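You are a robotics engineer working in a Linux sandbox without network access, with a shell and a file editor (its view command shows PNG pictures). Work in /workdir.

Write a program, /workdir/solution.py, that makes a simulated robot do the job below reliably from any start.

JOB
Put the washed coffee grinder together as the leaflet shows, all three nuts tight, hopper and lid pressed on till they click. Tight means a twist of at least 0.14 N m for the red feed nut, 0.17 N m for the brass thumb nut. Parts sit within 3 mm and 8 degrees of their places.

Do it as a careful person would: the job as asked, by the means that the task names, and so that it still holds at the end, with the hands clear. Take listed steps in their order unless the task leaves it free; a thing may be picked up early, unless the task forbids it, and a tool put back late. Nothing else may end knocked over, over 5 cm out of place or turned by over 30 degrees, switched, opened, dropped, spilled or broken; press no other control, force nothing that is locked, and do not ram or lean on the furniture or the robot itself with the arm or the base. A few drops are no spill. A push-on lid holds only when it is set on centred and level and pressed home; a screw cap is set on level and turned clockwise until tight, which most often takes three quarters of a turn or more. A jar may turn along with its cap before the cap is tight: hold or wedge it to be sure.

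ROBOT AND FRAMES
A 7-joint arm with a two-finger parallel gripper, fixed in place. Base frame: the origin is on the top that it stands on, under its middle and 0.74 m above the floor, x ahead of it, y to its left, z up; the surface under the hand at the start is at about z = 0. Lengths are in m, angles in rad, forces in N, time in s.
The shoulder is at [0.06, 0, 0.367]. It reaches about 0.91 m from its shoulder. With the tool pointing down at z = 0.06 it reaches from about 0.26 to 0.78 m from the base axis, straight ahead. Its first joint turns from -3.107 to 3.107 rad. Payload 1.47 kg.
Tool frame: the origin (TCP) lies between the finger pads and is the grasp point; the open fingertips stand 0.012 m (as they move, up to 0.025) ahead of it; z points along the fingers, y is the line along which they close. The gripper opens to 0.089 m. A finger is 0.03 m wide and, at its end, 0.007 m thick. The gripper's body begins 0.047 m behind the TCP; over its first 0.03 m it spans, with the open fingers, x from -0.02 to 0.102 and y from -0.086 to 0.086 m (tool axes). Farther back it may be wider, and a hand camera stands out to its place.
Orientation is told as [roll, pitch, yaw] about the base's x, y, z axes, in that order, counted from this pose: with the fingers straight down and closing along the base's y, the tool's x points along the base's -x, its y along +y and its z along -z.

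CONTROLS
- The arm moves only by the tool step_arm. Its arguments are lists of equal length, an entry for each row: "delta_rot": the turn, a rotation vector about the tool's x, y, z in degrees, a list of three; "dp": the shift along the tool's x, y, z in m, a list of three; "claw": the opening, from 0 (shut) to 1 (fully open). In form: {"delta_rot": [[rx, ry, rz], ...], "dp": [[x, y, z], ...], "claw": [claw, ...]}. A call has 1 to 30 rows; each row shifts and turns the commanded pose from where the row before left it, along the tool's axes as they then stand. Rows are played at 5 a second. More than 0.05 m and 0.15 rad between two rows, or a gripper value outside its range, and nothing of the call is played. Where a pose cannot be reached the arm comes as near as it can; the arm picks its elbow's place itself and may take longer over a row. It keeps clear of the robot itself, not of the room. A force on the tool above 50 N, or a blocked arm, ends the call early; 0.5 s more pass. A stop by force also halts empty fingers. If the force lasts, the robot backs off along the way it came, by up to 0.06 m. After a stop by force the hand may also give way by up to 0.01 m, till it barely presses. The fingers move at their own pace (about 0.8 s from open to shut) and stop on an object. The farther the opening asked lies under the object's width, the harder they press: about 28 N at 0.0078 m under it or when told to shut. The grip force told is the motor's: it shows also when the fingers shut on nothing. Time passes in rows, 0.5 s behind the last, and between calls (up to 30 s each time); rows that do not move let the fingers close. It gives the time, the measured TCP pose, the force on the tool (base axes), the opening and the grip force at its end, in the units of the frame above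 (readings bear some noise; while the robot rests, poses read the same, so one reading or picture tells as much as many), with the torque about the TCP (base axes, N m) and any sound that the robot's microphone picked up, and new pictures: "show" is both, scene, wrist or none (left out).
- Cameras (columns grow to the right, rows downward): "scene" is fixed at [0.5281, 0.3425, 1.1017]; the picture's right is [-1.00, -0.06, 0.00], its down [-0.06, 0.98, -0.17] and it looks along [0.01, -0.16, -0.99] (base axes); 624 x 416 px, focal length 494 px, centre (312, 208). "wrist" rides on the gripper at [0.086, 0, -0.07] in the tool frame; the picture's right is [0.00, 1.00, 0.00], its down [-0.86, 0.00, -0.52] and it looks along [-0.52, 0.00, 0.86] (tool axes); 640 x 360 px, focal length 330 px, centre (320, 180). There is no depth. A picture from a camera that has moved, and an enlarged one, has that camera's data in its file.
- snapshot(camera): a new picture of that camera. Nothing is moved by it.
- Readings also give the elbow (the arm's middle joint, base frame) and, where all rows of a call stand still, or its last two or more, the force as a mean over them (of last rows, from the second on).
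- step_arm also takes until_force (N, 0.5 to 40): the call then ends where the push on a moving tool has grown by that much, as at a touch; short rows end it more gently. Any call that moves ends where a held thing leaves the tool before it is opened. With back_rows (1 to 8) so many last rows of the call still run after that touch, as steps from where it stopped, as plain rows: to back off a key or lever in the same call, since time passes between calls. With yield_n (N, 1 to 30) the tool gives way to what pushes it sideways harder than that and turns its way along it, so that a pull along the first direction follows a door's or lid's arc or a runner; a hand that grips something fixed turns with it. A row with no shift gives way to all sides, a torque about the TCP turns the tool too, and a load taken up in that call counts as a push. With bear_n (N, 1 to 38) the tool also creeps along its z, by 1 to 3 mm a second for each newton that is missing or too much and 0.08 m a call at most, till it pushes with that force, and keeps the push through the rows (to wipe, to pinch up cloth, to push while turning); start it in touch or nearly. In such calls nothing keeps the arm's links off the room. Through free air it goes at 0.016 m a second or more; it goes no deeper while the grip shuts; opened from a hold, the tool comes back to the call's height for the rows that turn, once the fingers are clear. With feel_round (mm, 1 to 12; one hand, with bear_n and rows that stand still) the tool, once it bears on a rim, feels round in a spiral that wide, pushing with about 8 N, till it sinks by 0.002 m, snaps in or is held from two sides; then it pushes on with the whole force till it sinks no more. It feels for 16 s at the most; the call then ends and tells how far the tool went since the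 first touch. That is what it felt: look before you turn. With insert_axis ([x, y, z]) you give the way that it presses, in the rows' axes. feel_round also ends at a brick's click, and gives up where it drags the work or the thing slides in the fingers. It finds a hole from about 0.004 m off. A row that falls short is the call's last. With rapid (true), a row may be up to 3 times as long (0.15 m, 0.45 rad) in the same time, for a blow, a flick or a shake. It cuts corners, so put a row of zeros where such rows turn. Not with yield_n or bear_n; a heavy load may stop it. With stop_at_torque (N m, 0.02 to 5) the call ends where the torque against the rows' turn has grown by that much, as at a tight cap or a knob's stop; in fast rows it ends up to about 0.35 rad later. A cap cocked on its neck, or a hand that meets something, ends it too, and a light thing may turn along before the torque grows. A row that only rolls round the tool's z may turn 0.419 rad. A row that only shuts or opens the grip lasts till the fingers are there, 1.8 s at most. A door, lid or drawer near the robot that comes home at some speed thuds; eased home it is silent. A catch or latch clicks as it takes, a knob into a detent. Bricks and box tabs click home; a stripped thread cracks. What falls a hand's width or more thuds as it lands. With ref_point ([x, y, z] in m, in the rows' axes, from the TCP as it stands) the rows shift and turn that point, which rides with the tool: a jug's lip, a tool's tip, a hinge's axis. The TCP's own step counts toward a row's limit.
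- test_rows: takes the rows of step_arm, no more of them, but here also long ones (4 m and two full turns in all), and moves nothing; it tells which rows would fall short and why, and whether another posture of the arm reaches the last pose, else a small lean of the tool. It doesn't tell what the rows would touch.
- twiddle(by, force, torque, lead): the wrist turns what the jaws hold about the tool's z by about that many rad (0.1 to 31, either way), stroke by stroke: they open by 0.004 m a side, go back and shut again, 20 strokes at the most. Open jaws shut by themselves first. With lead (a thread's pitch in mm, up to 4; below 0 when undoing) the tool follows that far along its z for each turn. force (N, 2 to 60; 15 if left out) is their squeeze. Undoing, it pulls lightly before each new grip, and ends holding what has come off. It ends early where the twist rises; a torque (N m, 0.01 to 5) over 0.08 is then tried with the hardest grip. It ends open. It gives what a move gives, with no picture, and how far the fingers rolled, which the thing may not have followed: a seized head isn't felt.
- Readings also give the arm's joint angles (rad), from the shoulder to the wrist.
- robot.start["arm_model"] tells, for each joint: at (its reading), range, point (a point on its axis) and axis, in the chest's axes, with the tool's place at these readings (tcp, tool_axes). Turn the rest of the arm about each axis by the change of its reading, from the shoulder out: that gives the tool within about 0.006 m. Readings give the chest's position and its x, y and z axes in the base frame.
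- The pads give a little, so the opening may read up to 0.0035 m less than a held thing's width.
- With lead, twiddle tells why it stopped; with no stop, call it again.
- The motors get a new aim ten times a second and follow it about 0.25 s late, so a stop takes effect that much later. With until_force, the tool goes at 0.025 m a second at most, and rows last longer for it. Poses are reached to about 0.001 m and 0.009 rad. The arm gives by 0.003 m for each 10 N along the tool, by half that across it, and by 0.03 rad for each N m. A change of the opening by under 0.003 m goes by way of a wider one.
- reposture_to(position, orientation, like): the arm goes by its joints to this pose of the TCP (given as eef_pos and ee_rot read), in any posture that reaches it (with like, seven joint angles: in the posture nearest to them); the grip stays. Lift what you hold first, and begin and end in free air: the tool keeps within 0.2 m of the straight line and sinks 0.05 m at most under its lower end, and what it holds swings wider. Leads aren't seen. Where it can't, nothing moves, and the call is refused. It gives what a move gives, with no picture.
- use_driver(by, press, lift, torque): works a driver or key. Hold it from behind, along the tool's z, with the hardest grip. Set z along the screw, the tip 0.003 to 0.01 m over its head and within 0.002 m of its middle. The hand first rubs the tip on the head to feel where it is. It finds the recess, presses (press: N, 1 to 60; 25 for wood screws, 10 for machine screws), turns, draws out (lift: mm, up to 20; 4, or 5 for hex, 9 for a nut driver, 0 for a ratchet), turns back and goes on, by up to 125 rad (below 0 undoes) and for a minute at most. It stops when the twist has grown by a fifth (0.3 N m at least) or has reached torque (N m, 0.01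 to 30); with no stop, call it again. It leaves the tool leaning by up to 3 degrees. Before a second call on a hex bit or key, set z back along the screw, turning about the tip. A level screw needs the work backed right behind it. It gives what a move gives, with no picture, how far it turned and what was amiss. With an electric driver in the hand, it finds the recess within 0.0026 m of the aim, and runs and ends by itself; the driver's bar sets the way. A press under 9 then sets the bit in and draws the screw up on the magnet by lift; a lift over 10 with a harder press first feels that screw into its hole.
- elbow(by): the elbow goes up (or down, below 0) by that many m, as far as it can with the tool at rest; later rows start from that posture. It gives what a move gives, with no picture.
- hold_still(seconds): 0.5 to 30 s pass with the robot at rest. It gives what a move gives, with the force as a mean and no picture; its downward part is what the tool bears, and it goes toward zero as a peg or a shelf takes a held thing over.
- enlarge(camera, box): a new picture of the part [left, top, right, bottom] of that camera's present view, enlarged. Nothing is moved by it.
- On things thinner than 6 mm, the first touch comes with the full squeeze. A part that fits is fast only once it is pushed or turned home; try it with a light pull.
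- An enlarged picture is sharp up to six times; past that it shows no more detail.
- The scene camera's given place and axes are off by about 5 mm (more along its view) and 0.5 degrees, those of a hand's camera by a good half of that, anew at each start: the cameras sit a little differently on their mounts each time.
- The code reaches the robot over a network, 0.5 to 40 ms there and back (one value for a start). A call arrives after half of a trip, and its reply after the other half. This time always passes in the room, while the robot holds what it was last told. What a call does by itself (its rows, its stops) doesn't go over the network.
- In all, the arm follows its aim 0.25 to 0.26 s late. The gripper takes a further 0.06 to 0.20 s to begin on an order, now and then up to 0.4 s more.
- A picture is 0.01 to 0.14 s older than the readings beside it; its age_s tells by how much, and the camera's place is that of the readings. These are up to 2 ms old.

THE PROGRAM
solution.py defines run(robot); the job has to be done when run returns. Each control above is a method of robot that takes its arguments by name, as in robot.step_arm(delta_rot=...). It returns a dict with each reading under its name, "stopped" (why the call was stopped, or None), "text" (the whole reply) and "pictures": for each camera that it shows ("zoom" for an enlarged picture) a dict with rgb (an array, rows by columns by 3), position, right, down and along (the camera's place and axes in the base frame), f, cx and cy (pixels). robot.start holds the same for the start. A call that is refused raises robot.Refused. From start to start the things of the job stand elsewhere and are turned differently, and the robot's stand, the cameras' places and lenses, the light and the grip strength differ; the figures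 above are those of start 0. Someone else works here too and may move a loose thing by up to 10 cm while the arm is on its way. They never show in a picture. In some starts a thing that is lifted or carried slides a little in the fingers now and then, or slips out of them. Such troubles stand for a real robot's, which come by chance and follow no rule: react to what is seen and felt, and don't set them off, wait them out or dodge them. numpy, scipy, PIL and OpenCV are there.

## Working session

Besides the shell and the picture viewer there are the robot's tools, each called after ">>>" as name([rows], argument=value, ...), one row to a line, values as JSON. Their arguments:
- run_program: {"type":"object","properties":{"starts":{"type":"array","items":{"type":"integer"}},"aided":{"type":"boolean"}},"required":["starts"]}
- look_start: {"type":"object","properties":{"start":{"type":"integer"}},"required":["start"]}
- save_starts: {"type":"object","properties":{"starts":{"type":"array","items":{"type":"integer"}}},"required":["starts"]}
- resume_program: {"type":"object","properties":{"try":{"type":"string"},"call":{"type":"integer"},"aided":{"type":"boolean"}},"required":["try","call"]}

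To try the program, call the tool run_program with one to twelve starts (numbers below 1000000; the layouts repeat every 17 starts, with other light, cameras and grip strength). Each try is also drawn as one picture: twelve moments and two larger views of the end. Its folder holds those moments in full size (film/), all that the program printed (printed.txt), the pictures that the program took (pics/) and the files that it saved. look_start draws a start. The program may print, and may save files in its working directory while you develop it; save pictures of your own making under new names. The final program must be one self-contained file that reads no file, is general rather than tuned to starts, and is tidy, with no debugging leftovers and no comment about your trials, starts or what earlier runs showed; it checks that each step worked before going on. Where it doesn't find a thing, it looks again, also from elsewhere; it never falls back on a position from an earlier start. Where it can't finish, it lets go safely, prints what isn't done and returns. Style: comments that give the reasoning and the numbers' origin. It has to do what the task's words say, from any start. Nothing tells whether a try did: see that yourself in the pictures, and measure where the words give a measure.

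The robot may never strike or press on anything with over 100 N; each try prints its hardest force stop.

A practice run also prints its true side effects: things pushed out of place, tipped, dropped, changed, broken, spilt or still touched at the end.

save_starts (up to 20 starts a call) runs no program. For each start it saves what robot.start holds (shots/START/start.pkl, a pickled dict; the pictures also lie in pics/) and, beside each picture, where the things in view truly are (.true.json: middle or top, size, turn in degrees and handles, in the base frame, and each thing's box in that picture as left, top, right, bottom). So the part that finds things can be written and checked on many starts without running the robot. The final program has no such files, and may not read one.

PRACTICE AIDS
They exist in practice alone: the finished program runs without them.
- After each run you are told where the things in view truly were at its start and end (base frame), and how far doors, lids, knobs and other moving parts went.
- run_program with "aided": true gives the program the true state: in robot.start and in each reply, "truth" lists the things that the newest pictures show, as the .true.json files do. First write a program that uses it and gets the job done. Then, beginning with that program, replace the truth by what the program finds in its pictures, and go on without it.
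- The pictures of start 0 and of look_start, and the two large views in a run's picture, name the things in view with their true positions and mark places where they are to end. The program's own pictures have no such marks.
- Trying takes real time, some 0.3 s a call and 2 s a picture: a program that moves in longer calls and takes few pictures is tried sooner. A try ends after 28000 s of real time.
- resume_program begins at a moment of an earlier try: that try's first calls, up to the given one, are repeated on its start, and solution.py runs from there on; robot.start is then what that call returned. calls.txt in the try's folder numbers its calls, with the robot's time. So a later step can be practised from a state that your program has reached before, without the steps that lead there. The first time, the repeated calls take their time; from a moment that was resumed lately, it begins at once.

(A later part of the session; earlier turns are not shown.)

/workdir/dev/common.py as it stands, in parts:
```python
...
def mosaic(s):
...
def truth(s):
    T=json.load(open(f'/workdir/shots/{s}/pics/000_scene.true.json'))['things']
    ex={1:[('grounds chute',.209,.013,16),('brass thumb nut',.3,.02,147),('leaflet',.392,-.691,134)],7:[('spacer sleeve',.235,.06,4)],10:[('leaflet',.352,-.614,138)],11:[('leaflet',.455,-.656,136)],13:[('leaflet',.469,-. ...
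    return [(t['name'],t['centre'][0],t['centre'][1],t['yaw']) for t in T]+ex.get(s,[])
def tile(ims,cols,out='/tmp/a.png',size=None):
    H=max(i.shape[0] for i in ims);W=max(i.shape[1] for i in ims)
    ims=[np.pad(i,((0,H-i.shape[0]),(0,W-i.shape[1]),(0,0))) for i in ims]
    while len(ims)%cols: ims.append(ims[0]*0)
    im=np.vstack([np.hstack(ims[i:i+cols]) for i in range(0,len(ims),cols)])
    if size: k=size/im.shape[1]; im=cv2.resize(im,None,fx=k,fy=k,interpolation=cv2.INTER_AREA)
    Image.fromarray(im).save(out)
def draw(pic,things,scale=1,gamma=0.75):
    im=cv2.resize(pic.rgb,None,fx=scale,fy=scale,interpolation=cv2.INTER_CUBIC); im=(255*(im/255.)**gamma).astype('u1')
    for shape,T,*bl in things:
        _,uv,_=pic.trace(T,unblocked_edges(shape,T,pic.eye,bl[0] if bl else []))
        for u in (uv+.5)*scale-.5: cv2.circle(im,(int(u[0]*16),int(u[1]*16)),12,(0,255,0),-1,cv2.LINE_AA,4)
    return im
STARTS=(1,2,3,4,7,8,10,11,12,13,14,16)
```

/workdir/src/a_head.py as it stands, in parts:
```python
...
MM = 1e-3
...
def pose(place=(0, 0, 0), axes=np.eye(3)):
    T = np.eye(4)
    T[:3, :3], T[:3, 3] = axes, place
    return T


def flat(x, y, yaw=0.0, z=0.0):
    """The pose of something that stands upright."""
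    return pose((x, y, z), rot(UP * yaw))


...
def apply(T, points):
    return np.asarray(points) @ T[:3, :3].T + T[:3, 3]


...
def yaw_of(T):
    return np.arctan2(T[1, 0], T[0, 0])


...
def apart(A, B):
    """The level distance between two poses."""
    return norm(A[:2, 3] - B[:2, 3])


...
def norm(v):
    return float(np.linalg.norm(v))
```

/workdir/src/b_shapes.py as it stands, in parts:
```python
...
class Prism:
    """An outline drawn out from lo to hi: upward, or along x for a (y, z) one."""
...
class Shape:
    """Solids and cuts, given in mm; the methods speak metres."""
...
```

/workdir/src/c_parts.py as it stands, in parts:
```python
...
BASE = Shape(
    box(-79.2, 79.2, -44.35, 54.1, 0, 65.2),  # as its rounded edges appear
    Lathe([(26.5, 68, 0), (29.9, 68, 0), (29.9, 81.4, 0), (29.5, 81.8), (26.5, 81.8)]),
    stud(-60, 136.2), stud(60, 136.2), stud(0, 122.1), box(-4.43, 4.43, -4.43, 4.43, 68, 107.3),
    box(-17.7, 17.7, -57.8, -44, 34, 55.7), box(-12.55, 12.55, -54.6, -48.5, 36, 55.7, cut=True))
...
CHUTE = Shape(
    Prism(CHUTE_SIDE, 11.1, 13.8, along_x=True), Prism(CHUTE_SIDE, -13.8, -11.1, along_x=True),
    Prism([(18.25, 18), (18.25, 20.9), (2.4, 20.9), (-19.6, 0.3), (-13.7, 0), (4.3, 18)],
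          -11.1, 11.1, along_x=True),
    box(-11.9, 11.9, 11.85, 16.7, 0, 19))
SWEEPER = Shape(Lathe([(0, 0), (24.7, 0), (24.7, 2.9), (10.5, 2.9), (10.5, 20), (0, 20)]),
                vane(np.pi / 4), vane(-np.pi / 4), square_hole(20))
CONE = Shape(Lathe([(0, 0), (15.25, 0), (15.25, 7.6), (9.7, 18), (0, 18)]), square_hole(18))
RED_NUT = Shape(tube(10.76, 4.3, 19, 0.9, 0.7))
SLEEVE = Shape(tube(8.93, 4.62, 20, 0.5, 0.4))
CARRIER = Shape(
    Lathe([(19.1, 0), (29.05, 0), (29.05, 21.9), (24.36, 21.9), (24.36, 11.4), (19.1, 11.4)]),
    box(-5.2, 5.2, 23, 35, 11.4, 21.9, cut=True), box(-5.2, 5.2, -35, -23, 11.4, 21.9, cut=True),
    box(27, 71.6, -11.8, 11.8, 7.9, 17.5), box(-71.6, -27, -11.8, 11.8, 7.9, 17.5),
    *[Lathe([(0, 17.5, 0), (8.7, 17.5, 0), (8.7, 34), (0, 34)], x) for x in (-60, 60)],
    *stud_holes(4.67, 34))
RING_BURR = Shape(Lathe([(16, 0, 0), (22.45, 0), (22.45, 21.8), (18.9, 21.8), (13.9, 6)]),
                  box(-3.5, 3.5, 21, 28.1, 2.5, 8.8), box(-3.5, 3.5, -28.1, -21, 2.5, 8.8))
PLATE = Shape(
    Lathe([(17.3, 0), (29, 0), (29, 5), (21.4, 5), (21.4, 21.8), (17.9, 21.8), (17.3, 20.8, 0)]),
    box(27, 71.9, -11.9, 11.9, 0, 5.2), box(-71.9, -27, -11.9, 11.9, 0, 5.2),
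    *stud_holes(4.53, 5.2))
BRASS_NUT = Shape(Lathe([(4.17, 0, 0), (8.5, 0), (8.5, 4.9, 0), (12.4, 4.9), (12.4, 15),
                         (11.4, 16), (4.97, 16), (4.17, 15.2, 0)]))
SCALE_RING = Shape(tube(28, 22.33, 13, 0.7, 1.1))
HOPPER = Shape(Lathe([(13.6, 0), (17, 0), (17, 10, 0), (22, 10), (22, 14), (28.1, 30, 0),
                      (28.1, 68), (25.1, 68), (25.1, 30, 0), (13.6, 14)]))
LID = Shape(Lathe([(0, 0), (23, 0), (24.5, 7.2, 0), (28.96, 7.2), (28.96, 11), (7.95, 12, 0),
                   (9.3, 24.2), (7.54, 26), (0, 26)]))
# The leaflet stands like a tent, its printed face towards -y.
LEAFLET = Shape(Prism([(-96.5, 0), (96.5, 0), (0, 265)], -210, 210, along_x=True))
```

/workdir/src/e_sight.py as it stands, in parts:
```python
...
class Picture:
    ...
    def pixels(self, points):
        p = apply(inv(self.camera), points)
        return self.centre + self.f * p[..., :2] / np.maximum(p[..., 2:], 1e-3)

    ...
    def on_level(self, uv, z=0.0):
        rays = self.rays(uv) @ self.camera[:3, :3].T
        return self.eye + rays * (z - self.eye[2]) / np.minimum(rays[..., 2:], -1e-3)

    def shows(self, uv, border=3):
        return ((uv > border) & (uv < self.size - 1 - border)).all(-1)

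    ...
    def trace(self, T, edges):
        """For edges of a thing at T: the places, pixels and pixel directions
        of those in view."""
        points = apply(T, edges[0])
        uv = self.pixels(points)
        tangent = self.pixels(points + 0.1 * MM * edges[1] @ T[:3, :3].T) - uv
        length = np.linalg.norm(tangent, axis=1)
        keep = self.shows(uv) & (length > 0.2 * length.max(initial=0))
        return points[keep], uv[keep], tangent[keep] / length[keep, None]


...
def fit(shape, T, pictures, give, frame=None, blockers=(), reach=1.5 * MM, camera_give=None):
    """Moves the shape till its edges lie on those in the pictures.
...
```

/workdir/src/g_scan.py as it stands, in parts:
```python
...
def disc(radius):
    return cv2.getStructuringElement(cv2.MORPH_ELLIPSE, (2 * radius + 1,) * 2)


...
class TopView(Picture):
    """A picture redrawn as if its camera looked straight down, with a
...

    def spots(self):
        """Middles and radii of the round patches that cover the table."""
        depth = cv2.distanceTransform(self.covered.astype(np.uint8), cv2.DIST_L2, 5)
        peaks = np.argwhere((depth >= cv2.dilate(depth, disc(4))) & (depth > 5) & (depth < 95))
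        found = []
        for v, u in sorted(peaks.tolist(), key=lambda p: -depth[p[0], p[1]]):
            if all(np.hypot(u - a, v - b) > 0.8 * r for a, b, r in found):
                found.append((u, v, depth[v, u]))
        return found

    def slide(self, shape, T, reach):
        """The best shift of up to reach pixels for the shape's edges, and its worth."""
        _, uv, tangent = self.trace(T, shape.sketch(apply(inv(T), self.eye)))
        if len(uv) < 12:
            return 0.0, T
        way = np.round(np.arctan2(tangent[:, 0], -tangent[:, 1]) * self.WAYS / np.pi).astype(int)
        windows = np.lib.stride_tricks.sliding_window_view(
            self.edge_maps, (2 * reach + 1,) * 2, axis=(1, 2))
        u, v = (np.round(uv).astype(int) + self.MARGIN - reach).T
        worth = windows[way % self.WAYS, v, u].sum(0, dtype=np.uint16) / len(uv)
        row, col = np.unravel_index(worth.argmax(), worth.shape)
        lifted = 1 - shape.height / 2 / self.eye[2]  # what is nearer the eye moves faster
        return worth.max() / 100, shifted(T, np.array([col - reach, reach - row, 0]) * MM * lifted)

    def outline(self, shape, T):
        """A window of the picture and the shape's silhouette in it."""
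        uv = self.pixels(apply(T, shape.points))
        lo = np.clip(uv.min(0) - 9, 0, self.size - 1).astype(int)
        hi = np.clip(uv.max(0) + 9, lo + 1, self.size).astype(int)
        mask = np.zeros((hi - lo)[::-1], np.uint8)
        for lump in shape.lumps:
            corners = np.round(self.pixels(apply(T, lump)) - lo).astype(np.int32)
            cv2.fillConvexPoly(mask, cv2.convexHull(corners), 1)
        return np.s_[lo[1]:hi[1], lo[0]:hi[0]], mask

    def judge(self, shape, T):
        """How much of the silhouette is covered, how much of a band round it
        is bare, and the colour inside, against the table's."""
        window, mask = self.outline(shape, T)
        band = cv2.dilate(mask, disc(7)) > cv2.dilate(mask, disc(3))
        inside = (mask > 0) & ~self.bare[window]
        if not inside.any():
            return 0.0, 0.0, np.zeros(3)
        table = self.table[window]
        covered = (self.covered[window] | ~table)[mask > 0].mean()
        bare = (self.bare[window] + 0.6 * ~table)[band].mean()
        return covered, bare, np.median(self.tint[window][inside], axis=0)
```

```bash
cd /workdir; cp /tmp/t2.py dev/cands.py; export OMP_NUM_THREADS=1; (timeout 570 python3 dev/cands.py 0 & timeout 570 python3 dev/cands.py 1; wait) | tr ';' '\n' | wc -l; cat > /tmp/an.py <<'E'
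import pickle,numpy as np,collections
np.set_printoptions(precision=2,suppress=True,linewidth=200)
C=pickle.load(open('/tmp/cand0.pkl','rb'))+pickle.load(open('/tmp/cand1.pkl','rb'))
best={}
for c in C:
    if c['ok']:
        k=(c['s'],c['pi'],c['n'],tuple(np.round((c['T'][:2,3]-c['d'])*1e3)))
        if k not in best or c['q']>best[k]['q']: best[k]=c
for n in sorted({c['n'] for c in C}):
    for cam in (0,1):
        G=[c for c in best.values() if c['n']==n and (c['pi']>0)==cam]
        P=lambda k,q=(0,15,50):np.percentile([c[k] for c in G],q)
        col=np.array([[c['col'].mean(),c['col'][0]-c['col'][2],c['col'][0]-c['col'][1]] for c in G if c['q']>0.4])
        print(n[-10:],cam,len(G),'e',P('e'),'q',P('q'),'cov',P('cov'),'bare',P('bare'),'dy',np.percentile(np.abs([c['dy'] for c in G]),(80,100)).round(),'col',np.median(col,0),col.std(0))
E
python3 /tmp/an.py
```

```text
60
ean hopper 0 12 e [0.6  0.65 0.71] q [0.84 0.86 0.95] cov [1. 1. 1.] bare [0.2  0.54 0.61] dy [0. 0.] col [-0.42  0.43  0.2 ] [0.1  0.03 0.01]
ean hopper 1 25 e [0.15 0.31 0.59] q [0.29 0.41 0.79] cov [0.97 0.99 1.  ] bare [0.16 0.45 0.61] dy [0. 0.] col [-0.37  0.46  0.22] [0.1  0.05 0.02]
 thumb nut 0 23 e [0.62 0.73 0.78] q [0.7  0.77 0.88] cov [1. 1. 1.] bare [0.57 0.67 0.73] dy [0. 0.] col [-0.48  1.31  0.34] [0.35 0.26 0.07]
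 thumb nut 1 56 e [0.16 0.62 0.7 ] q [0.25 0.78 0.93] cov [0.82 1.   1.  ] bare [0.12 0.63 0.83] dy [0. 0.] col [-0.67  1.13  0.33] [0.32 0.22 0.06]
rr carrier 0 12 e [0.47 0.52 0.55] q [0.71 0.77 0.83] cov [1. 1. 1.] bare [0.55 0.6  0.66] dy [0. 1.] col [0.42 0.27 0.12] [0.19 0.05 0.02]
rr carrier 1 31 e [0.27 0.46 0.54] q [0.69 0.79 0.85] cov [0.99 1.   1.  ] bare [0.62 0.66 0.77] dy [0. 1.] col [0.5  0.31 0.14] [0.2  0.03 0.02]
cone burr 0 12 e [0.58 0.63 0.67] q [0.8  0.88 0.94] cov [1. 1. 1.] bare [0.7  0.77 0.84] dy [3. 4.] col [-0.4   0.03  0.02] [0.1  0.03 0.01]
cone burr 1 34 e [0.56 0.65 0.68] q [0.82 0.85 0.92] cov [0.99 1.   1.  ] bare [0.67 0.84 0.99] dy [10. 17.] col [-0.35  0.06  0.04] [0.07 0.02 0.01]
inder base 0 12 e [0.47 0.52 0.54] q [0.64 0.68 0.71] cov [1. 1. 1.] bare [0.6  0.66 0.76] dy [0. 1.] col [-0.9   0.29  0.16] [0.17 0.03 0.02]
inder base 1 39 e [0.17 0.24 0.48] q [0.24 0.47 0.65] cov [0.93 0.98 1.  ] bare [0.33 0.58 0.78] dy [  1. 180.] col [-1.    0.3   0.16] [0.09 0.02 0.02]
rinder lid 0 12 e [0.52 0.64 0.7 ] q [0.79 0.91 0.95] cov [1. 1. 1.] bare [0.57 0.6  0.64] dy [0. 0.] col [-0.78  0.32  0.16] [0.12 0.02 0.01]
rinder lid 1 24 e [0.21 0.45 0.71] q [0.3  0.7  0.89] cov [0.98 1.   1.  ] bare [0.17 0.45 0.68] dy [0. 0.] col [-0.93  0.33  0.17] [0.12 0.01 0.01]
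unds chute 0 11 e [0.4  0.41 0.44] q [0.78 0.81 0.89] cov [0.99 1.   1.  ] bare [0.63 0.65 0.75] dy [1. 1.] col [-0.47  0.26  0.13] [0.31 0.13 0.06]
unds chute 1 26 e [0.14 0.34 0.45] q [0.35 0.74 0.84] cov [0.46 1.   1.  ] bare [0.61 0.7  0.82] dy [  2. 179.] col [-0.41  0.22  0.12] [0.23 0.09 0.05]
ds sweeper 0 12 e [0.55 0.55 0.59] q [0.77 0.81 0.9 ] cov [1. 1. 1.] bare [0.79 0.83 0.9 ] dy [5. 7.] col [0.31 0.43 0.19] [0.05 0.04 0.02]
ds sweeper 1 30 e [0.46 0.55 0.6 ] q [0.79 0.86 0.9 ] cov [1. 1. 1.] bare [0.59 0.91 0.96] dy [5. 7.] col [0.34 0.46 0.21] [0.05 0.03 0.01]
scale ring 0 12 e [0.78 0.79 0.8 ] q [0.7  0.72 0.79] cov [1. 1. 1.] bare [0.61 0.66 0.74] dy [0. 0.] col [-0.2   0.79  0.37] [0.1  0.1  0.06]
scale ring 1 39 e [0.24 0.62 0.77] q [0.42 0.83 0.92] cov [1. 1. 1.] bare [0.38 0.68 0.83] dy [0. 0.] col [-0.24  0.82  0.38] [0.16 0.13 0.1 ]
d feed nut 0 12 e [0.8  0.81 0.85] q [0.68 0.8  0.85] cov [1. 1. 1.] bare [0.63 0.66 0.72] dy [0. 0.] col [-0.29  0.87  0.67] [0.15 0.12 0.07]
d feed nut 1 24 e [0.78 0.81 0.84] q [0.76 0.85 0.93] cov [1. 1. 1.] bare [0.75 0.82 0.92] dy [0. 0.] col [-0.3   0.98  0.71] [0.12 0.08 0.05]
ring burr 0 12 e [0.57 0.61 0.64] q [0.8  0.81 0.88] cov [1. 1. 1.] bare [0.55 0.55 0.58] dy [30. 82.] col [-0.6   0.07  0.05] [0.21 0.05 0.03]
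ring burr 1 16 e [0.2  0.26 0.59] q [0.49 0.81 0.9 ] cov [0.87 1.   1.  ] bare [0.58 0.62 0.72] dy [25. 56.] col [-0.62  0.12  0.07] [0.2  0.04 0.03]
cer sleeve 0 23 e [0.58 0.64 0.71] q [0.87 0.89 0.93] cov [1. 1. 1.] bare [0.61 0.68 0.78] dy [0. 0.] col [-0.77  0.21  0.11] [0.18 0.04 0.02]
cer sleeve 1 58 e [0.14 0.65 0.71] q [0.29 0.78 0.93] cov [0.46 1.   1.  ] bare [0.38 0.82 0.95] dy [0. 0.] col [-0.9   0.21  0.11] [0.2  0.03 0.02]
roat plate 0 12 e [0.55 0.56 0.57] q [0.77 0.86 0.88] cov [1. 1. 1.] bare [0.67 0.74 0.78] dy [1. 1.] col [-0.58  0.31  0.15] [0.15 0.02 0.01]
roat plate 1 33 e [0.23 0.43 0.57] q [0.76 0.82 0.91] cov [1. 1. 1.] bare [0.68 0.76 0.95] dy [1. 1.] col [-0.62  0.3   0.15] [0.19 0.03 0.02]
```

```bash
cd /workdir; cat > /tmp/an2.py <<'E'
import pickle,numpy as np,collections
np.set_printoptions(precision=2,suppress=True,linewidth=200)
C=pickle.load(open('/tmp/cand0.pkl','rb'))+pickle.load(open('/tmp/cand1.pkl','rb'))
COL={'bean hopper':(-.4,.45,.21,.7),'brass thumb nut':(-.55,1.2,.33,.75),'burr carrier':(.35,.3,.13,.55),'cone burr':(-.37,.05,.03,.67),'grinder base':(-.97,.3,.16,.52),'grinder lid':(-.87,.32,.16,.7),'grounds chute':(-.4,.23,.12,.45),'grounds sweeper':(.33,.45,.2,.6),'orange scale ring':(-.22,.8,.38,.78),'red feed nut':(-.3,.93,.7,.84),'ring burr':(-.6,.1,.06,.62),'spacer sleeve':(-.85,.21,.11,.7),'throat plate':(-.6,.3,.15,.57)}
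for c in C:
    f=np.array([c['col'].mean(),c['col'][0]-c['col'][2],c['col'][0]-c['col'][1]]); m=np.array(COL[c['n']][:3])
    tol=np.array([0.45,0.12+0.3*m[1],0.06+0.3*m[2]])
    c['pen']=np.maximum(np.abs(f-m)/tol-1,0).sum(); c['f']=f
    c['sc']=c['q']*min(c['e']/COL[c['n']][3],1)*min(c['bare']/0.55,1)**.5*c['cov']**2/(1+c['pen'])
G=collections.defaultdict(list)
for c in C: G[c['s'],c['pi']].append(c)
T=[];F=[]
for k,g in G.items():
    acc=[]
    for c in sorted(g,key=lambda c:-c['sc']):
        if all(np.linalg.norm(c['T'][:2,3]-a['T'][:2,3])>(0.06 if 'base' in a['n'] else 0.03) for a in acc): acc.append(c); (T if c['ok'] else F).append(c)
pr=lambda c:print(c['s'],c['pi'],c['n'],'sc %.2f e %.2f q %.2f cov %.2f bare %.2f pen %.2f'%tuple(c[k] for k in('sc','e','q','cov','bare','pen')),c['f'],c['T'][:2,3])
for c in sorted(F,key=lambda c:-c['sc'])[:16]: pr(c)
print('true scene',len([c for c in T if c['pi']==0]))
for c in sorted([c for c in T if c['pi']==0],key=lambda c:c['sc'])[:8]: pr(c)
print('wrist',np.percentile([c['sc'] for c in T if c['pi']>0],(1,5,10,20,50)))
# runner-up
M=[]
for c in T:
    o=[d for d in G[c['s'],c['pi']] if d['n']!=c['n'] and np.linalg.norm(c['T'][:2,3]-d['T'][:2,3])<0.02]
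    if o and c['sc']>.5: d=max(o,key=lambda d:d['sc']); M.append((c['sc']-d['sc'],c['n'],d['n'],round(d['sc'],2)))
print([(round(m[0],2),)+m[1:] for m in sorted(M)[:8]])
for s in (1,2,3,4,7,8,10,11,12,13,14,16):
    d=np.array([c['d'] for c in T if c['pi']==0 and c['s']==s and c['sc']>.5])*1e3; print(s,len(d),d.mean(0),np.abs(d-d.mean(0)).max(0))
E
python3 /tmp/an2.py
```

```text
7 0 spacer sleeve sc 0.91 e 0.74 q 0.91 cov 1.00 bare 0.85 pen 0.00 [-0.9   0.28  0.14] [0.26 0.06]
3 2 grounds chute sc 0.73 e 0.42 q 0.81 cov 0.98 bare 0.55 pen 0.00 [-0.    0.24  0.13] [0.67 0.22]
11 0 grounds chute sc 0.68 e 0.51 q 0.70 cov 0.98 bare 0.71 pen 0.00 [-0.25  0.32  0.16] [ 0.63 -0.17]
10 2 grounds chute sc 0.65 e 0.44 q 0.74 cov 0.95 bare 0.53 pen 0.00 [-0.27  0.31  0.15] [ 0.45 -0.36]
3 2 grounds chute sc 0.54 e 0.56 q 0.60 cov 0.95 bare 0.62 pen 0.00 [-0.81  0.33  0.18] [0.46 0.17]
8 2 grounds chute sc 0.49 e 0.48 q 0.58 cov 0.92 bare 0.71 pen 0.00 [-0.29  0.31  0.15] [ 0.53 -0.28]
11 0 grounds chute sc 0.47 e 0.37 q 0.57 cov 1.00 bare 0.55 pen 0.00 [-0.37  0.31  0.15] [ 0.58 -0.25]
14 0 grounds chute sc 0.46 e 0.51 q 0.51 cov 0.94 bare 0.65 pen 0.00 [-0.32  0.32  0.15] [ 0.6  -0.17]
8 3 spacer sleeve sc 0.45 e 0.55 q 0.90 cov 1.00 bare 0.54 pen 0.56 [-0.15  0.26  0.14] [ 0.68 -0.09]
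14 2 grounds chute sc 0.44 e 0.34 q 0.63 cov 0.97 bare 0.75 pen 0.00 [0.05 0.21 0.1 ] [ 0.6  -0.35]
4 4 grounds chute sc 0.42 e 0.37 q 0.58 cov 0.94 bare 0.77 pen 0.00 [-0.38  0.33  0.16] [ 0.69 -0.36]
1 1 grounds chute sc 0.40 e 0.39 q 0.65 cov 1.00 bare 0.28 pen 0.00 [-0.5   0.18  0.08] [ 0.37 -0.27]
2 4 grounds chute sc 0.39 e 0.40 q 0.53 cov 0.92 bare 0.52 pen 0.00 [-0.35  0.31  0.15] [ 0.74 -0.28]
2 0 grounds chute sc 0.39 e 0.44 q 0.45 cov 0.93 bare 0.70 pen 0.00 [-0.33  0.29  0.14] [ 0.81 -0.34]
14 4 grounds chute sc 0.37 e 0.46 q 0.84 cov 0.98 bare 0.62 pen 1.16 [0.57 0.28 0.12] [ 0.61 -0.34]
1 1 grounds chute sc 0.36 e 0.39 q 0.58 cov 0.97 bare 0.32 pen 0.00 [-0.83  0.1   0.09] [ 0.34 -0.29]
true scene 177
13 0 brass thumb nut sc 0.24 e 0.74 q 0.75 cov 1.00 bare 0.73 pen 2.12 [0.41 0.34 0.14] [ 0.54 -0.07]
10 0 grounds chute sc 0.37 e 0.40 q 0.89 cov 0.99 bare 0.66 pen 1.12 [0.56 0.33 0.15] [0.26 0.05]
8 0 brass thumb nut sc 0.41 e 0.72 q 0.83 cov 1.00 bare 0.73 pen 0.97 [0.17 0.68 0.12] [ 0.55 -0.05]
1 0 brass thumb nut sc 0.44 e 0.70 q 0.90 cov 1.00 bare 0.83 pen 0.90 [0.3  0.79 0.17] [ 0.49 -0.08]
12 0 bean hopper sc 0.49 e 0.67 q 0.84 cov 1.00 bare 0.20 pen 0.00 [-0.64  0.43  0.2 ] [0.3  0.03]
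7 0 brass thumb nut sc 0.49 e 0.74 q 0.74 cov 1.00 bare 0.74 pen 0.49 [0.12 1.26 0.33] [ 0.42 -0.13]
12 0 grounds chute sc 0.50 e 0.47 q 0.78 cov 1.00 bare 0.64 pen 0.57 [-0.51 -0.01 -0.  ] [0.36 0.1 ]
1 0 brass thumb nut sc 0.58 e 0.62 q 0.70 cov 1.00 bare 0.57 pen 0.00 [-0.59  1.2   0.29] [0.31 0.03]
wrist [0.1  0.29 0.51 0.67 0.85]
[(np.float64(0.15), 'throat plate', 'ring burr', np.float64(0.4)), (np.float64(0.18), 'throat plate', 'ring burr', np.float64(0.36)), (np.float64(0.23), 'orange scale ring', 'ring burr', np.float64(0.29)), (np.float64(0.24), 'spacer sleeve', 'grounds chute', np.float64(0.53)), (np.float64(0.27), 'throat plate', 'ring burr', np.float64(0.36)), (np.float64(0.28), 'brass thumb nut', 'red feed nut', np.float64(0.28)), (np.float64(0.29), 'red feed nut', 'brass thumb nut', np.float64(0.69)), (np.float64(0.3), 'brass thumb nut', 'red feed nut', np.float64(0.3))]
1 13 [7.94 6.93] [0.74 1.17]
2 15 [-4.7   9.86] [4.44 1.62]
3 15 [2.86 3.7 ] [3.69 1.99]
4 15 [1.79 9.76] [1.73 1.96]
7 13 [21.96 -0.45] [1.54 2.77]
8 14 [0.11 0.86] [1.52 0.69]
10 14 [ 0.23 -6.4 ] [4.45 3.35]
11 15 [  4.31 -10.31] [1.71 2.43]
12 12 [-9.37 -5.16] [2.4  3.24]
13 14 [-10.11   7.16] [3.06 3.94]
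14 15 [-7.67 -6.01] [2.66 3.85]
16 15 [-5.    0.64] [1.69 1.44]
```

```bash
cd /workdir; cat > /tmp/t.py <<'E'
exec(open('/workdir/dev/common.py').read())
ims=[]
for s in (2,3,13,16):
    m,w=mosaic(s); t=[t for t in truth(s) if t[0]=='leaflet'][0]; T=flat(t[1],t[2],np.radians(t[3]))
    ims.append(draw(w[2],[(LEAFLET,T)],1)); ims.append(cv2.resize(draw(m,[(LEAFLET,T)],0.5),(640,427)))
L=pickle.load(open('runs/008_start12/log.pkl','rb'))
ims+=[L['mosaic'][2]['rgb'],L['mosaic'][5]['rgb'],L['mosaic'][1]['rgb'],L['wrist'][2][2]['rgb']]
tile(ims,3)
E
export OMP_NUM_THREADS=1; python3 /tmp/t.py
```

```text
Traceback (most recent call last):
  File "/tmp/t.py", line 4, in <module>
    m,w=mosaic(s); t=[t for t in truth(s) if t[0]=='leaflet'][0]; T=flat(t[1],t[2],np.radians(t[3]))
                     ~~~~~~~~~~~~~~~~~~~~~~~~~~~~~~~~~~~~~~~~^^^
IndexError: list index out of range
```

View /tmp/a.png

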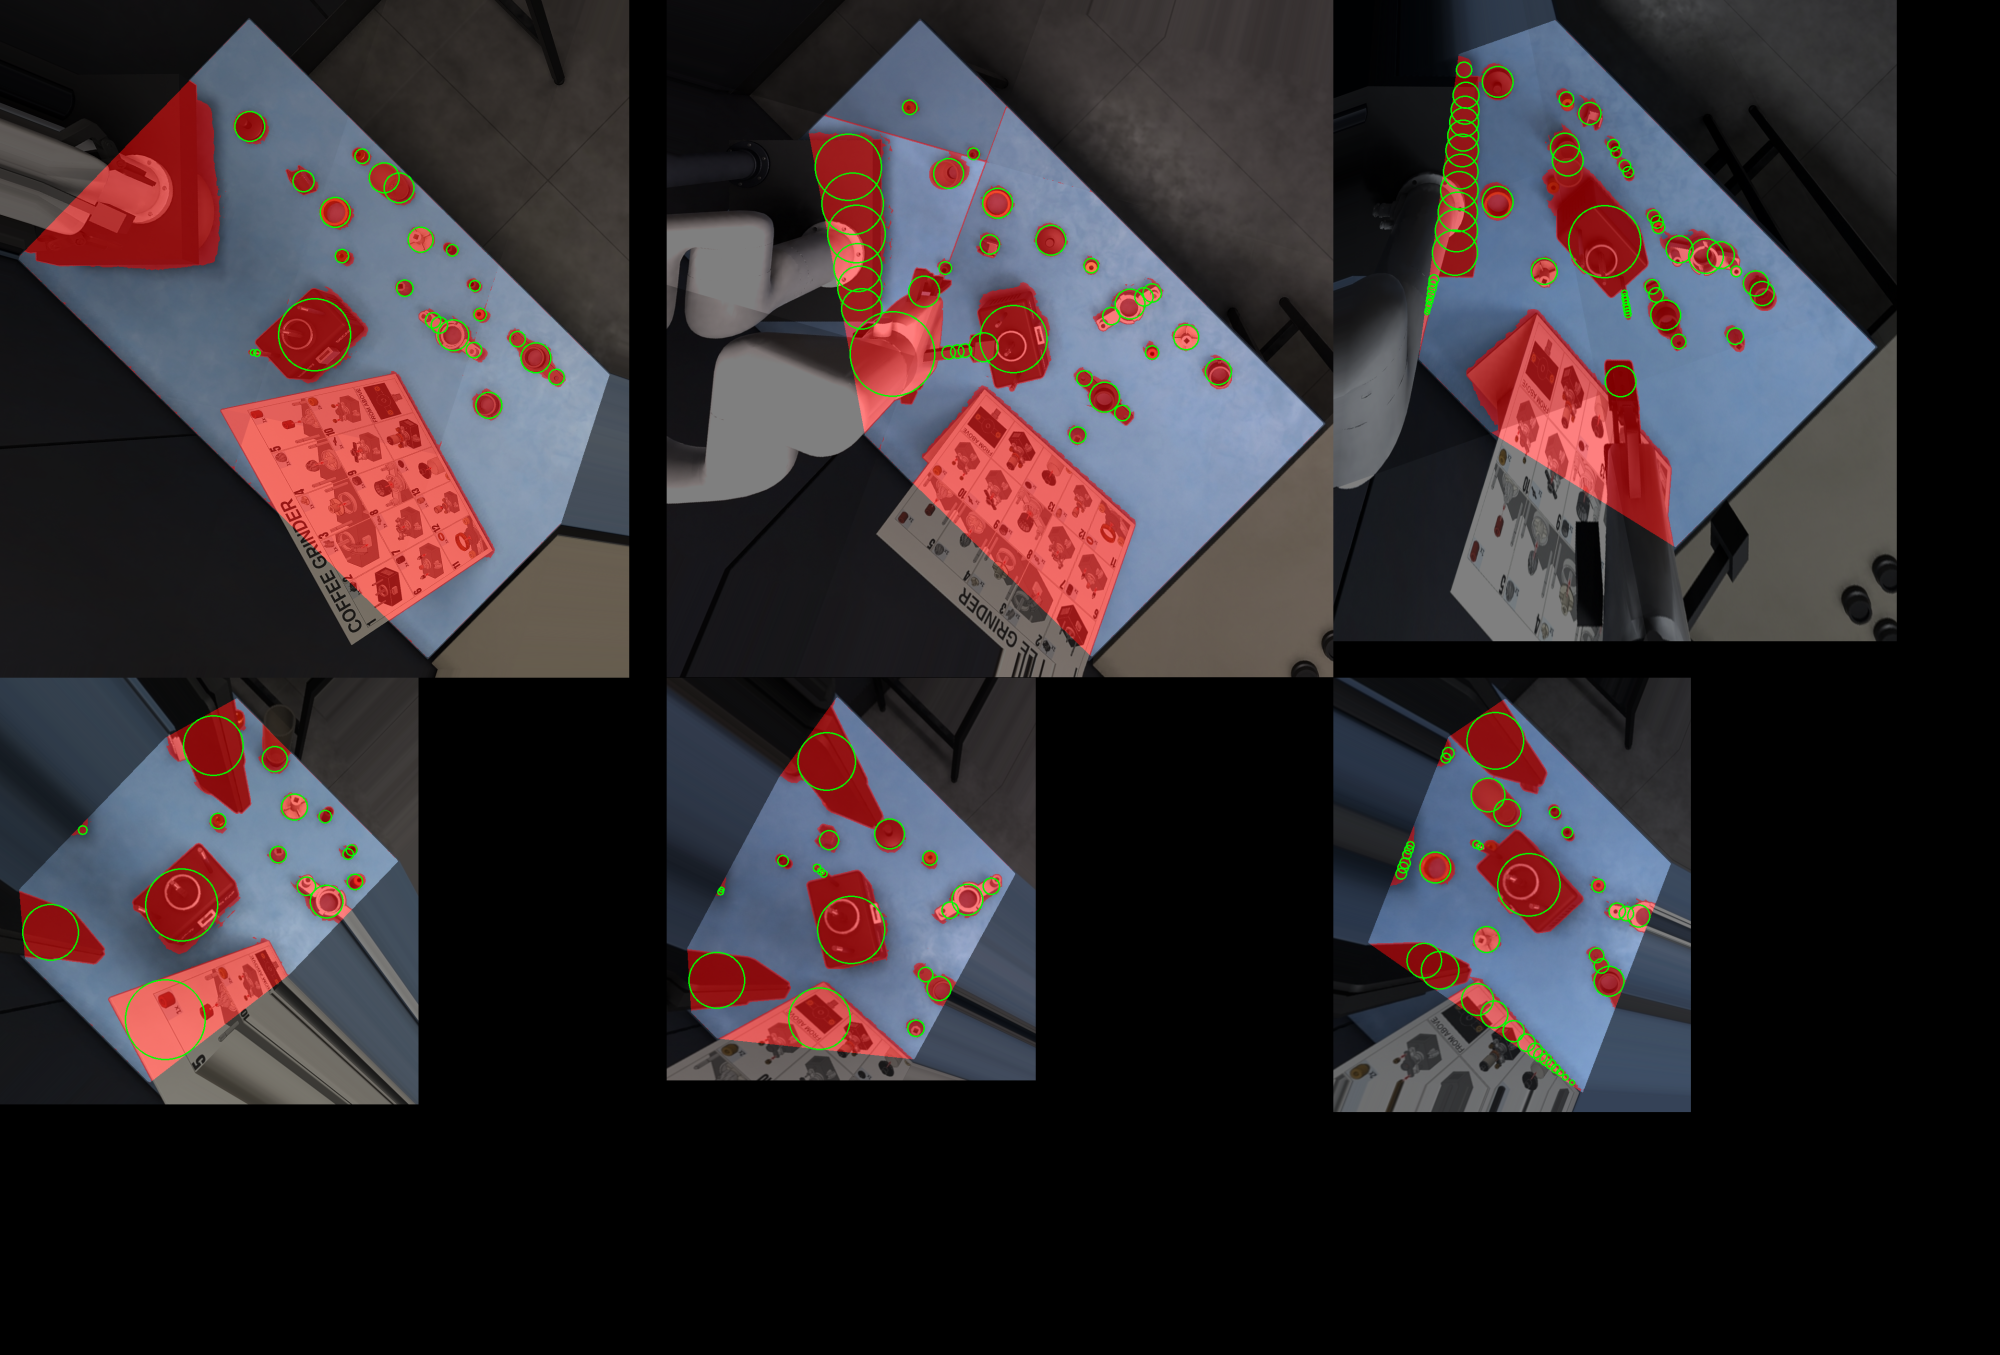

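```bash
cd /workdir; sed -i 's/(2,3,13,16)/(2,4,13)/; s/ims+=\[.*/ims+=[L["mosaic"][2]["rgb"],L["mosaic"][5]["rgb"],L["wrist"][2][2]["rgb"]]/' /tmp/t.py; export OMP_NUM_THREADS=1; python3 /tmp/t.py && echo ok
```

```text
ok
```

View /tmp/a.png

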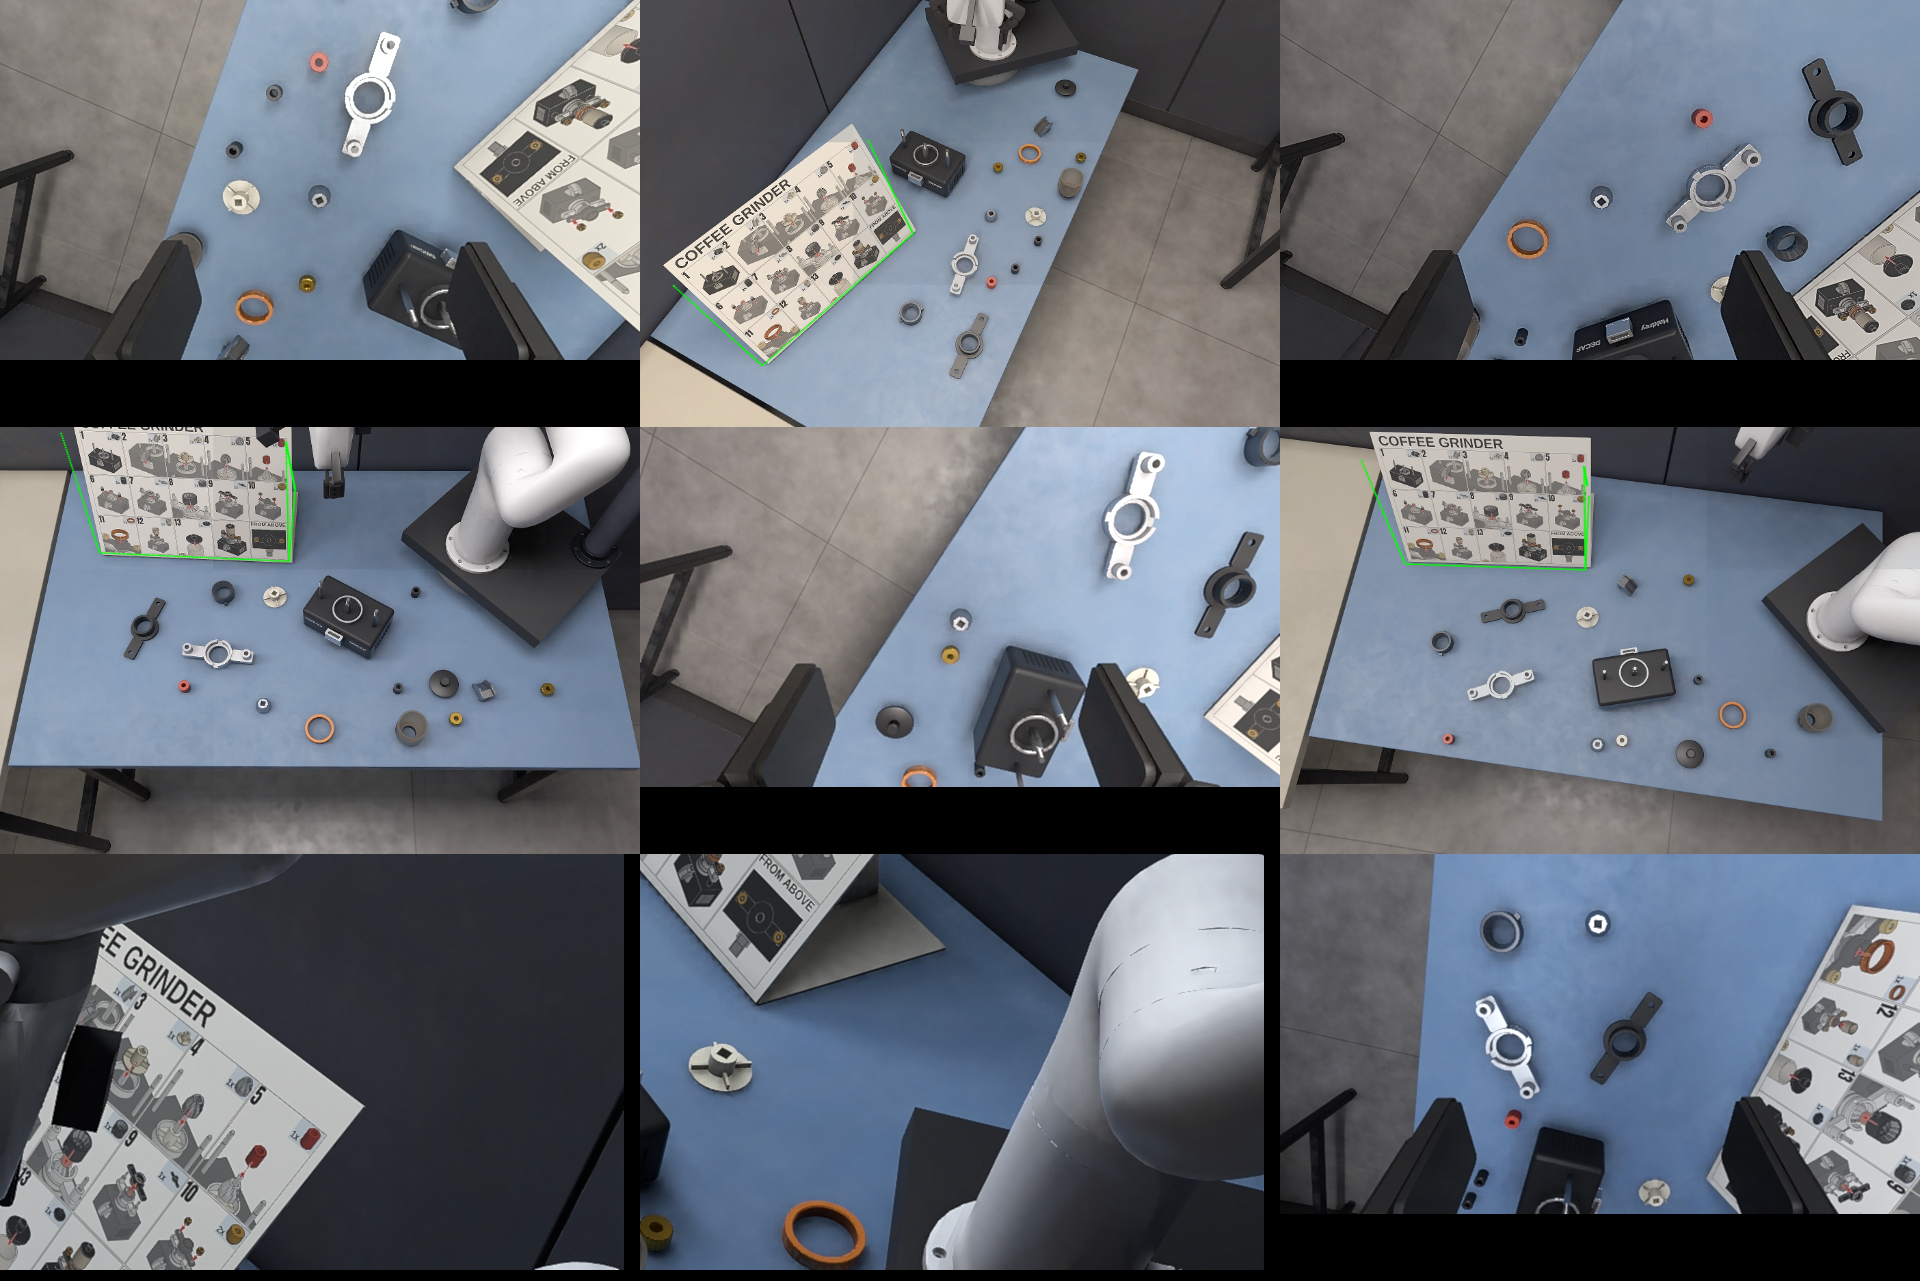

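```bash
cd /workdir; python3 - <<'E'
s=open('src/c_parts.py').read()
s=s[:s.index('# The leaflet stands')]+'''# The leaflet is a board that leans back, its lower edge at -y.
LEAFLET = Shape(Prism([(-96.5, 1), (-94, 0), (96.5, 263), (94, 265)], -210, 210, along_x=True))


class Kind:
    """What there is to know about one kind of part; lengths are given in mm.

    core: the radius of its widest round patch, seen from above
    period: the turn after which it looks the same; 0 if it is round
    hue: log(red / blue) and log(red / green), less those of the table
    width, tips: the grip, and how high over its foot the fingertips end
    ways: the hand's headings that fit it, from its x; None if any does
    seats: its places on the base, as (x, y, z of its foot)
    entry: how high over its seat it meets its stud, shaft or socket"""

    def __init__(self, name, shape, core, period, hue, width=0, tips=0, ways=None,
                 seats=(), entry=0):
        self.name, self.shape, self.period, self.ways = name, shape, period, ways
        self.hue = np.array(hue)
        self.core, self.width, self.tips, self.entry = (v * MM for v in (core, width, tips, entry))
        self.seats = [pose(np.array(seat) * MM) for seat in seats]


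QUARTER, HALF, WHOLE = np.pi / 2, np.pi, 2 * np.pi
GRINDER = Kind("grinder base", BASE, 62, WHOLE, (0.3, 0.16))
STEPS = [  # in the leaflet's order
    Kind("grounds chute", CHUTE, 17, WHOLE, (0.23, 0.12), 27.6, 20, (QUARTER, -QUARTER),
         [(0, -65.8, 37.7)], 18),
    Kind("grounds sweeper", SWEEPER, 25, QUARTER, (0.45, 0.2), 21, 10, None, [(0, 0, 70)], 52),
    Kind("cone burr", CONE, 15, QUARTER, (0.05, 0.03), 30.5, 1.5, None, [(0, 0, 90)], 32),
    Kind("red feed nut", RED_NUT, 11, 0, (0.93, 0.7), 21.5, 4, None, [(0, 0, 108)], 14),
    Kind("spacer sleeve", SLEEVE, 9, 0, (0.21, 0.11), 17.9, 5, None,
         [(-60, 0, 70), (60, 0, 70)], 66),
    Kind("burr carrier", CARRIER, 29, HALF, (0.3, 0.13), 57.5, 6, (0, HALF), [(0, 0, 82)], 46),
    Kind("ring burr", RING_BURR, 23, HALF, (0.1, 0.06), 45.5, 12, None, [(0, 0, 93.4)], 34),
    Kind("throat plate", PLATE, 29, HALF, (0.3, 0.15), 42.8, 7, None, [(0, 0, 116)], 20),
    Kind("brass thumb nut", BRASS_NUT, 12.4, 0, (1.2, 0.33), 24.8, 4, None,
         [(-60, 0, 121), (60, 0, 121)], 15),
    Kind("orange scale ring", SCALE_RING, 28, 0, (0.8, 0.38), 56, 2, None, [(0, 0, 121)], 17),
    Kind("bean hopper", HOPPER, 28, 0, (0.45, 0.21), 56.2, 42, None, [(0, 0, 128)], 10),
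    Kind("grinder lid", LID, 29, 0, (0.32, 0.16), 18.6, 13, None, [(0, 0, 189)], 7)]


'''
open('src/c_parts.py','w').write(s)
s=open('src/e_sight.py').read()
s=s.replace("keep = self.shows(uv) & (length > 0.2 * length.max(initial=0))","""keep = self.shows(uv)
        keep &= length > 0.1 * length[keep].max(initial=0)  # not those seen end on""")
open('src/e_sight.py','w').write(s)
s=open('src/g_scan.py').read()
a=s.index("    def spots(self):"); b=s.index("    def slide(")
s=s[:a]+'''    def spots(self):
        """Middles and radii of the round patches that cover the table and
        have some bare table round them, largest first."""
        depth = cv2.distanceTransform(self.covered.astype(np.uint8), cv2.DIST_L2, 5)
        peaks = np.argwhere((depth >= cv2.dilate(depth, disc(4))) & (depth > 5) & (depth < 95))
        circle = np.c_[np.cos(np.arange(0, WHOLE, 0.1)), np.sin(np.arange(0, WHOLE, 0.1))]
        found = []
        for v, u in sorted(peaks.tolist(), key=lambda p: -depth[p[0], p[1]]):
            ring = np.clip((u, v) + (1.3 * depth[v, u] + 10) * circle, 0, self.size - 1).astype(int)
            if (self.bare[ring[:, 1], ring[:, 0]].mean() > 0.15
                    and all(np.hypot(u - a, v - b) > 0.8 * r for a, b, r in found)):
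                found.append((u, v, depth[v, u]))
        return found

'''+s[b:]
s=s[:s.index("    def judge(")]+'''    def judge(self, shape, T, hue):
        """From 0 to 1: how well the silhouette is covered, how bare a band
        round it is, and how near the hue inside is to the given one."""
        window, mask = self.outline(shape, T)
        band = cv2.dilate(mask, disc(9)) > cv2.dilate(mask, disc(4))
        inside = (mask > 0) & ~self.bare[window]
        if not inside.any() or not band.any():
            return 0.0
        table = self.table[window]
        covered = (self.covered[window] | ~table)[mask > 0].mean()
        bare = (self.bare[window] + 0.6 * ~table)[band].mean()
        red, green, blue = np.median(self.tint[window][inside], axis=0)
        off = np.abs(np.array([red - blue, red - green]) - hue) / (0.3 * hue + [0.15, 0.07])
        # Glare bleaches metal, so a wrong hue counts for a third at the most.
        return covered ** 2 * min(bare / 0.7, 1) ** 0.5 * (1 - np.clip(off.max() - 1, 0, 1) / 3)

    def try_kind(self, kind, u, v):
        """How well the kind explains the spot, and in which pose."""
        shape = kind.shape
        middle = self.on_level((u, v), min(shape.height / 2, 0.035))
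        yaws = np.arange(0, kind.period + 1e-6, np.clip(3 * MM / shape.radius, 0.05, 0.2))
        reach = int(4 + 0.55 * min(kind.core / MM, 45))
        worth, T = max((self.slide(shape, flat(*middle[:2], yaw), reach) for yaw in yaws),
                       key=lambda tried: tried[0])
        if worth < 0.25:
            return 0.0, T
        give = [3 * MM, 3 * MM, 0, 0, 0, 0.1 * (kind.period > 0)]
        T, share, _ = fit(shape, T, [self.source], give, reach=2 * MM)
        # A thing cut off by the picture's border is no sure find.
        whole = self.source.shows(self.source.pixels(apply(T, shape.points))).mean()
        return share * min(worth / 0.45, 1) * whole * self.judge(shape, T, kind.hue), T

    def claim(self, taken, shape, T):
        """Marks the silhouette as taken, unless it largely is already."""
        window, mask = self.outline(shape, T)
        if not mask.any() or taken[window][mask > 0].mean() > 0.35:
            return False
        taken[window] |= mask > 0
        return True

    def find(self, kinds, known=(), within=None):
        """The things of these kinds, as (score, kind, pose), best first. What
        the known (shape, pose) pairs explain is passed over, and with within =
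        (pose, distance) so is all that lies farther from there."""
        taken, found = np.zeros(self.bare.shape, bool), []
        for shape, T in known:
            window, mask = self.outline(shape, T)
            taken[window] |= mask > 0
        sure = taken.copy()
        for u, v, radius in self.spots():
            if sure[v, u] or within and apart(pose(self.on_level((u, v))), within[0]) > within[1]:
                continue
            for kind in kinds:
                if 0.5 * kind.core < radius * MM < 1.4 * kind.core + 7 * MM:
                    score, T = self.try_kind(kind, u, v)
                    if score > 0.42:
                        found.append((score, kind, T))
                    if score > 0.72:
                        self.claim(sure, kind.shape, T)
        found.sort(key=lambda one: -one[0])
        return [one for one in found if self.claim(taken, one[1].shape, one[2])]

    def find_leaflet(self):
        """The leaflet's pose, or None. Any long straight side of a large patch
        may be its lower edge."""
        contours, _ = cv2.findContours(self.covered.astype(np.uint8), cv2.RETR_LIST,
                                       cv2.CHAIN_APPROX_SIMPLE)
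        tried = []
        for contour in contours:
            if cv2.contourArea(contour) < 15000:
                continue
            corners = self.on_level(cv2.approxPolyDP(contour, 5, True)[:, 0].astype(float))
            for a, b in zip(corners, np.roll(corners, 1, 0)):
                if norm(b - a) < 0.08:
                    continue
                yaws = np.arctan2(*(b - a)[1::-1]) + np.arange(-0.04, 0.041, 0.01)
                for (end, turn, side), yaw in itertools.product(
                        [(a, 0, 1), (b, 0, -1), (a, HALF, -1), (b, HALF, 1)], yaws):
                    T = flat(*end[:2], yaw + turn) @ flat(side * 0.21, 0.0965)
                    tried.append(self.slide(LEAFLET, T, 15))
        best = 0.4, None
        for _, T in sorted(tried, key=lambda one: -one[0])[:12]:
            T, share, _ = fit(LEAFLET, T, [self], [0.01, 0.01, 0, 0, 0, 0.03], reach=8 * MM)
            window, mask = self.outline(LEAFLET, T)
            face = (mask > 0) & self.table[window]
            pale = (self.tint[window].mean(2) > -0.3) & ~self.bare[window]
            if face.sum() > 12000:
                best = max(best, (share * pale[face].mean(), T), key=lambda one: one[0])
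        self.dbg = best[0]
        return best[1]


'''
s=s.replace("uv.min(0) - 9","uv.min(0) - 11").replace("uv.max(0) + 9","uv.max(0) + 11")
open('src/g_scan.py','w').write(s)
E
cat > dev/t_scan.py <<'E'
exec(open('/workdir/dev/common.py').read())
for s in STARTS[int(sys.argv[1])::2]:
    m,w=mosaic(s); tr=truth(s); t0=time.time()
    v=TopView(m); L=v.find_leaflet(); t1=time.time()
    lt=[t for t in tr if t[0]=='leaflet']
    F=v.find([GRINDER]+STEPS,[(LEAFLET,L)] if L is not None else [])
    good=[f for f in F if any(t[0]==f[1].name and np.hypot(t[1]-f[2][0,3],t[2]-f[2][1,3])<0.03 for t in tr)]
    print(s,'leaf',None if L is None else (L[:2,3],round(np.degrees(yaw_of(L)))),round(v.dbg,2),[l[1:] for l in lt],'t %.0f %.0f'%(t1-t0,time.time()-t1),'good',len(good),'min %.2f %s'%(good[-1][0],good[-1][1].name),'bad',[(round(f[0],2),f[1].name) for f in F if not any(f is g for g in good)],flush=True)
E
export OMP_NUM_THREADS=1; (timeout 570 python3 dev/t_scan.py 0 & timeout 570 python3 dev/t_scan.py 1; wait) | sed 's/np.float64//g'
```

```text
2 leaf (array([ 0.489, -0.571]), 120) 0.65 [(0.499, -0.572, 118.0)] t 2 3 good 15 min 0.67 grinder base bad []
1 leaf (array([ 0.389, -0.693]), 134) 0.61 [(0.392, -0.691, 134)] t 2 4 good 14 min 0.67 brass thumb nut bad []
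3 leaf (array([ 0.674, -0.117]), 170) 0.72 [(0.671, -0.122, 170.0)] t 1 3 good 15 min 0.71 orange scale ring bad []
4 leaf (array([ 0.368, -0.51 ]), 133) 0.81 [(0.383, -0.501, 132.0)] t 2 3 good 15 min 0.71 grinder base bad []
7 leaf (array([ 0.38 , -0.753]), 138) 0.78 [] t 2 3 good 15 min 0.72 grinder base bad []
8 leaf (array([ 0.418, -0.516]), 139) 0.67 [] t 2 5 good 15 min 0.69 grinder base bad []
10 leaf (array([ 0.346, -0.622]), 137) 0.63 [(0.352, -0.614, 138)] t 2 3 good 15 min 0.71 grinder base bad []
11 leaf (array([ 0.453, -0.676]), 136) 0.61 [(0.455, -0.656, 136)] t 2 4 good 15 min 0.79 grinder base bad []
12 leaf None 0.4 [] t 1 5 good 14 min 0.52 bean hopper bad []
13 leaf (array([ 0.448, -0.647]), 142) 0.66 [(0.469, -0.637, 141)] t 2 3 good 15 min 0.58 brass thumb nut bad []
16 leaf (array([ 0.751, -0.233]), -179) 0.84 [] t 1 3 good 15 min 0.71 grinder base bad []
14 leaf (array([ 0.354, -0.627]), 132) 0.81 [] t 2 4 good 15 min 0.61 grinder base bad []
```

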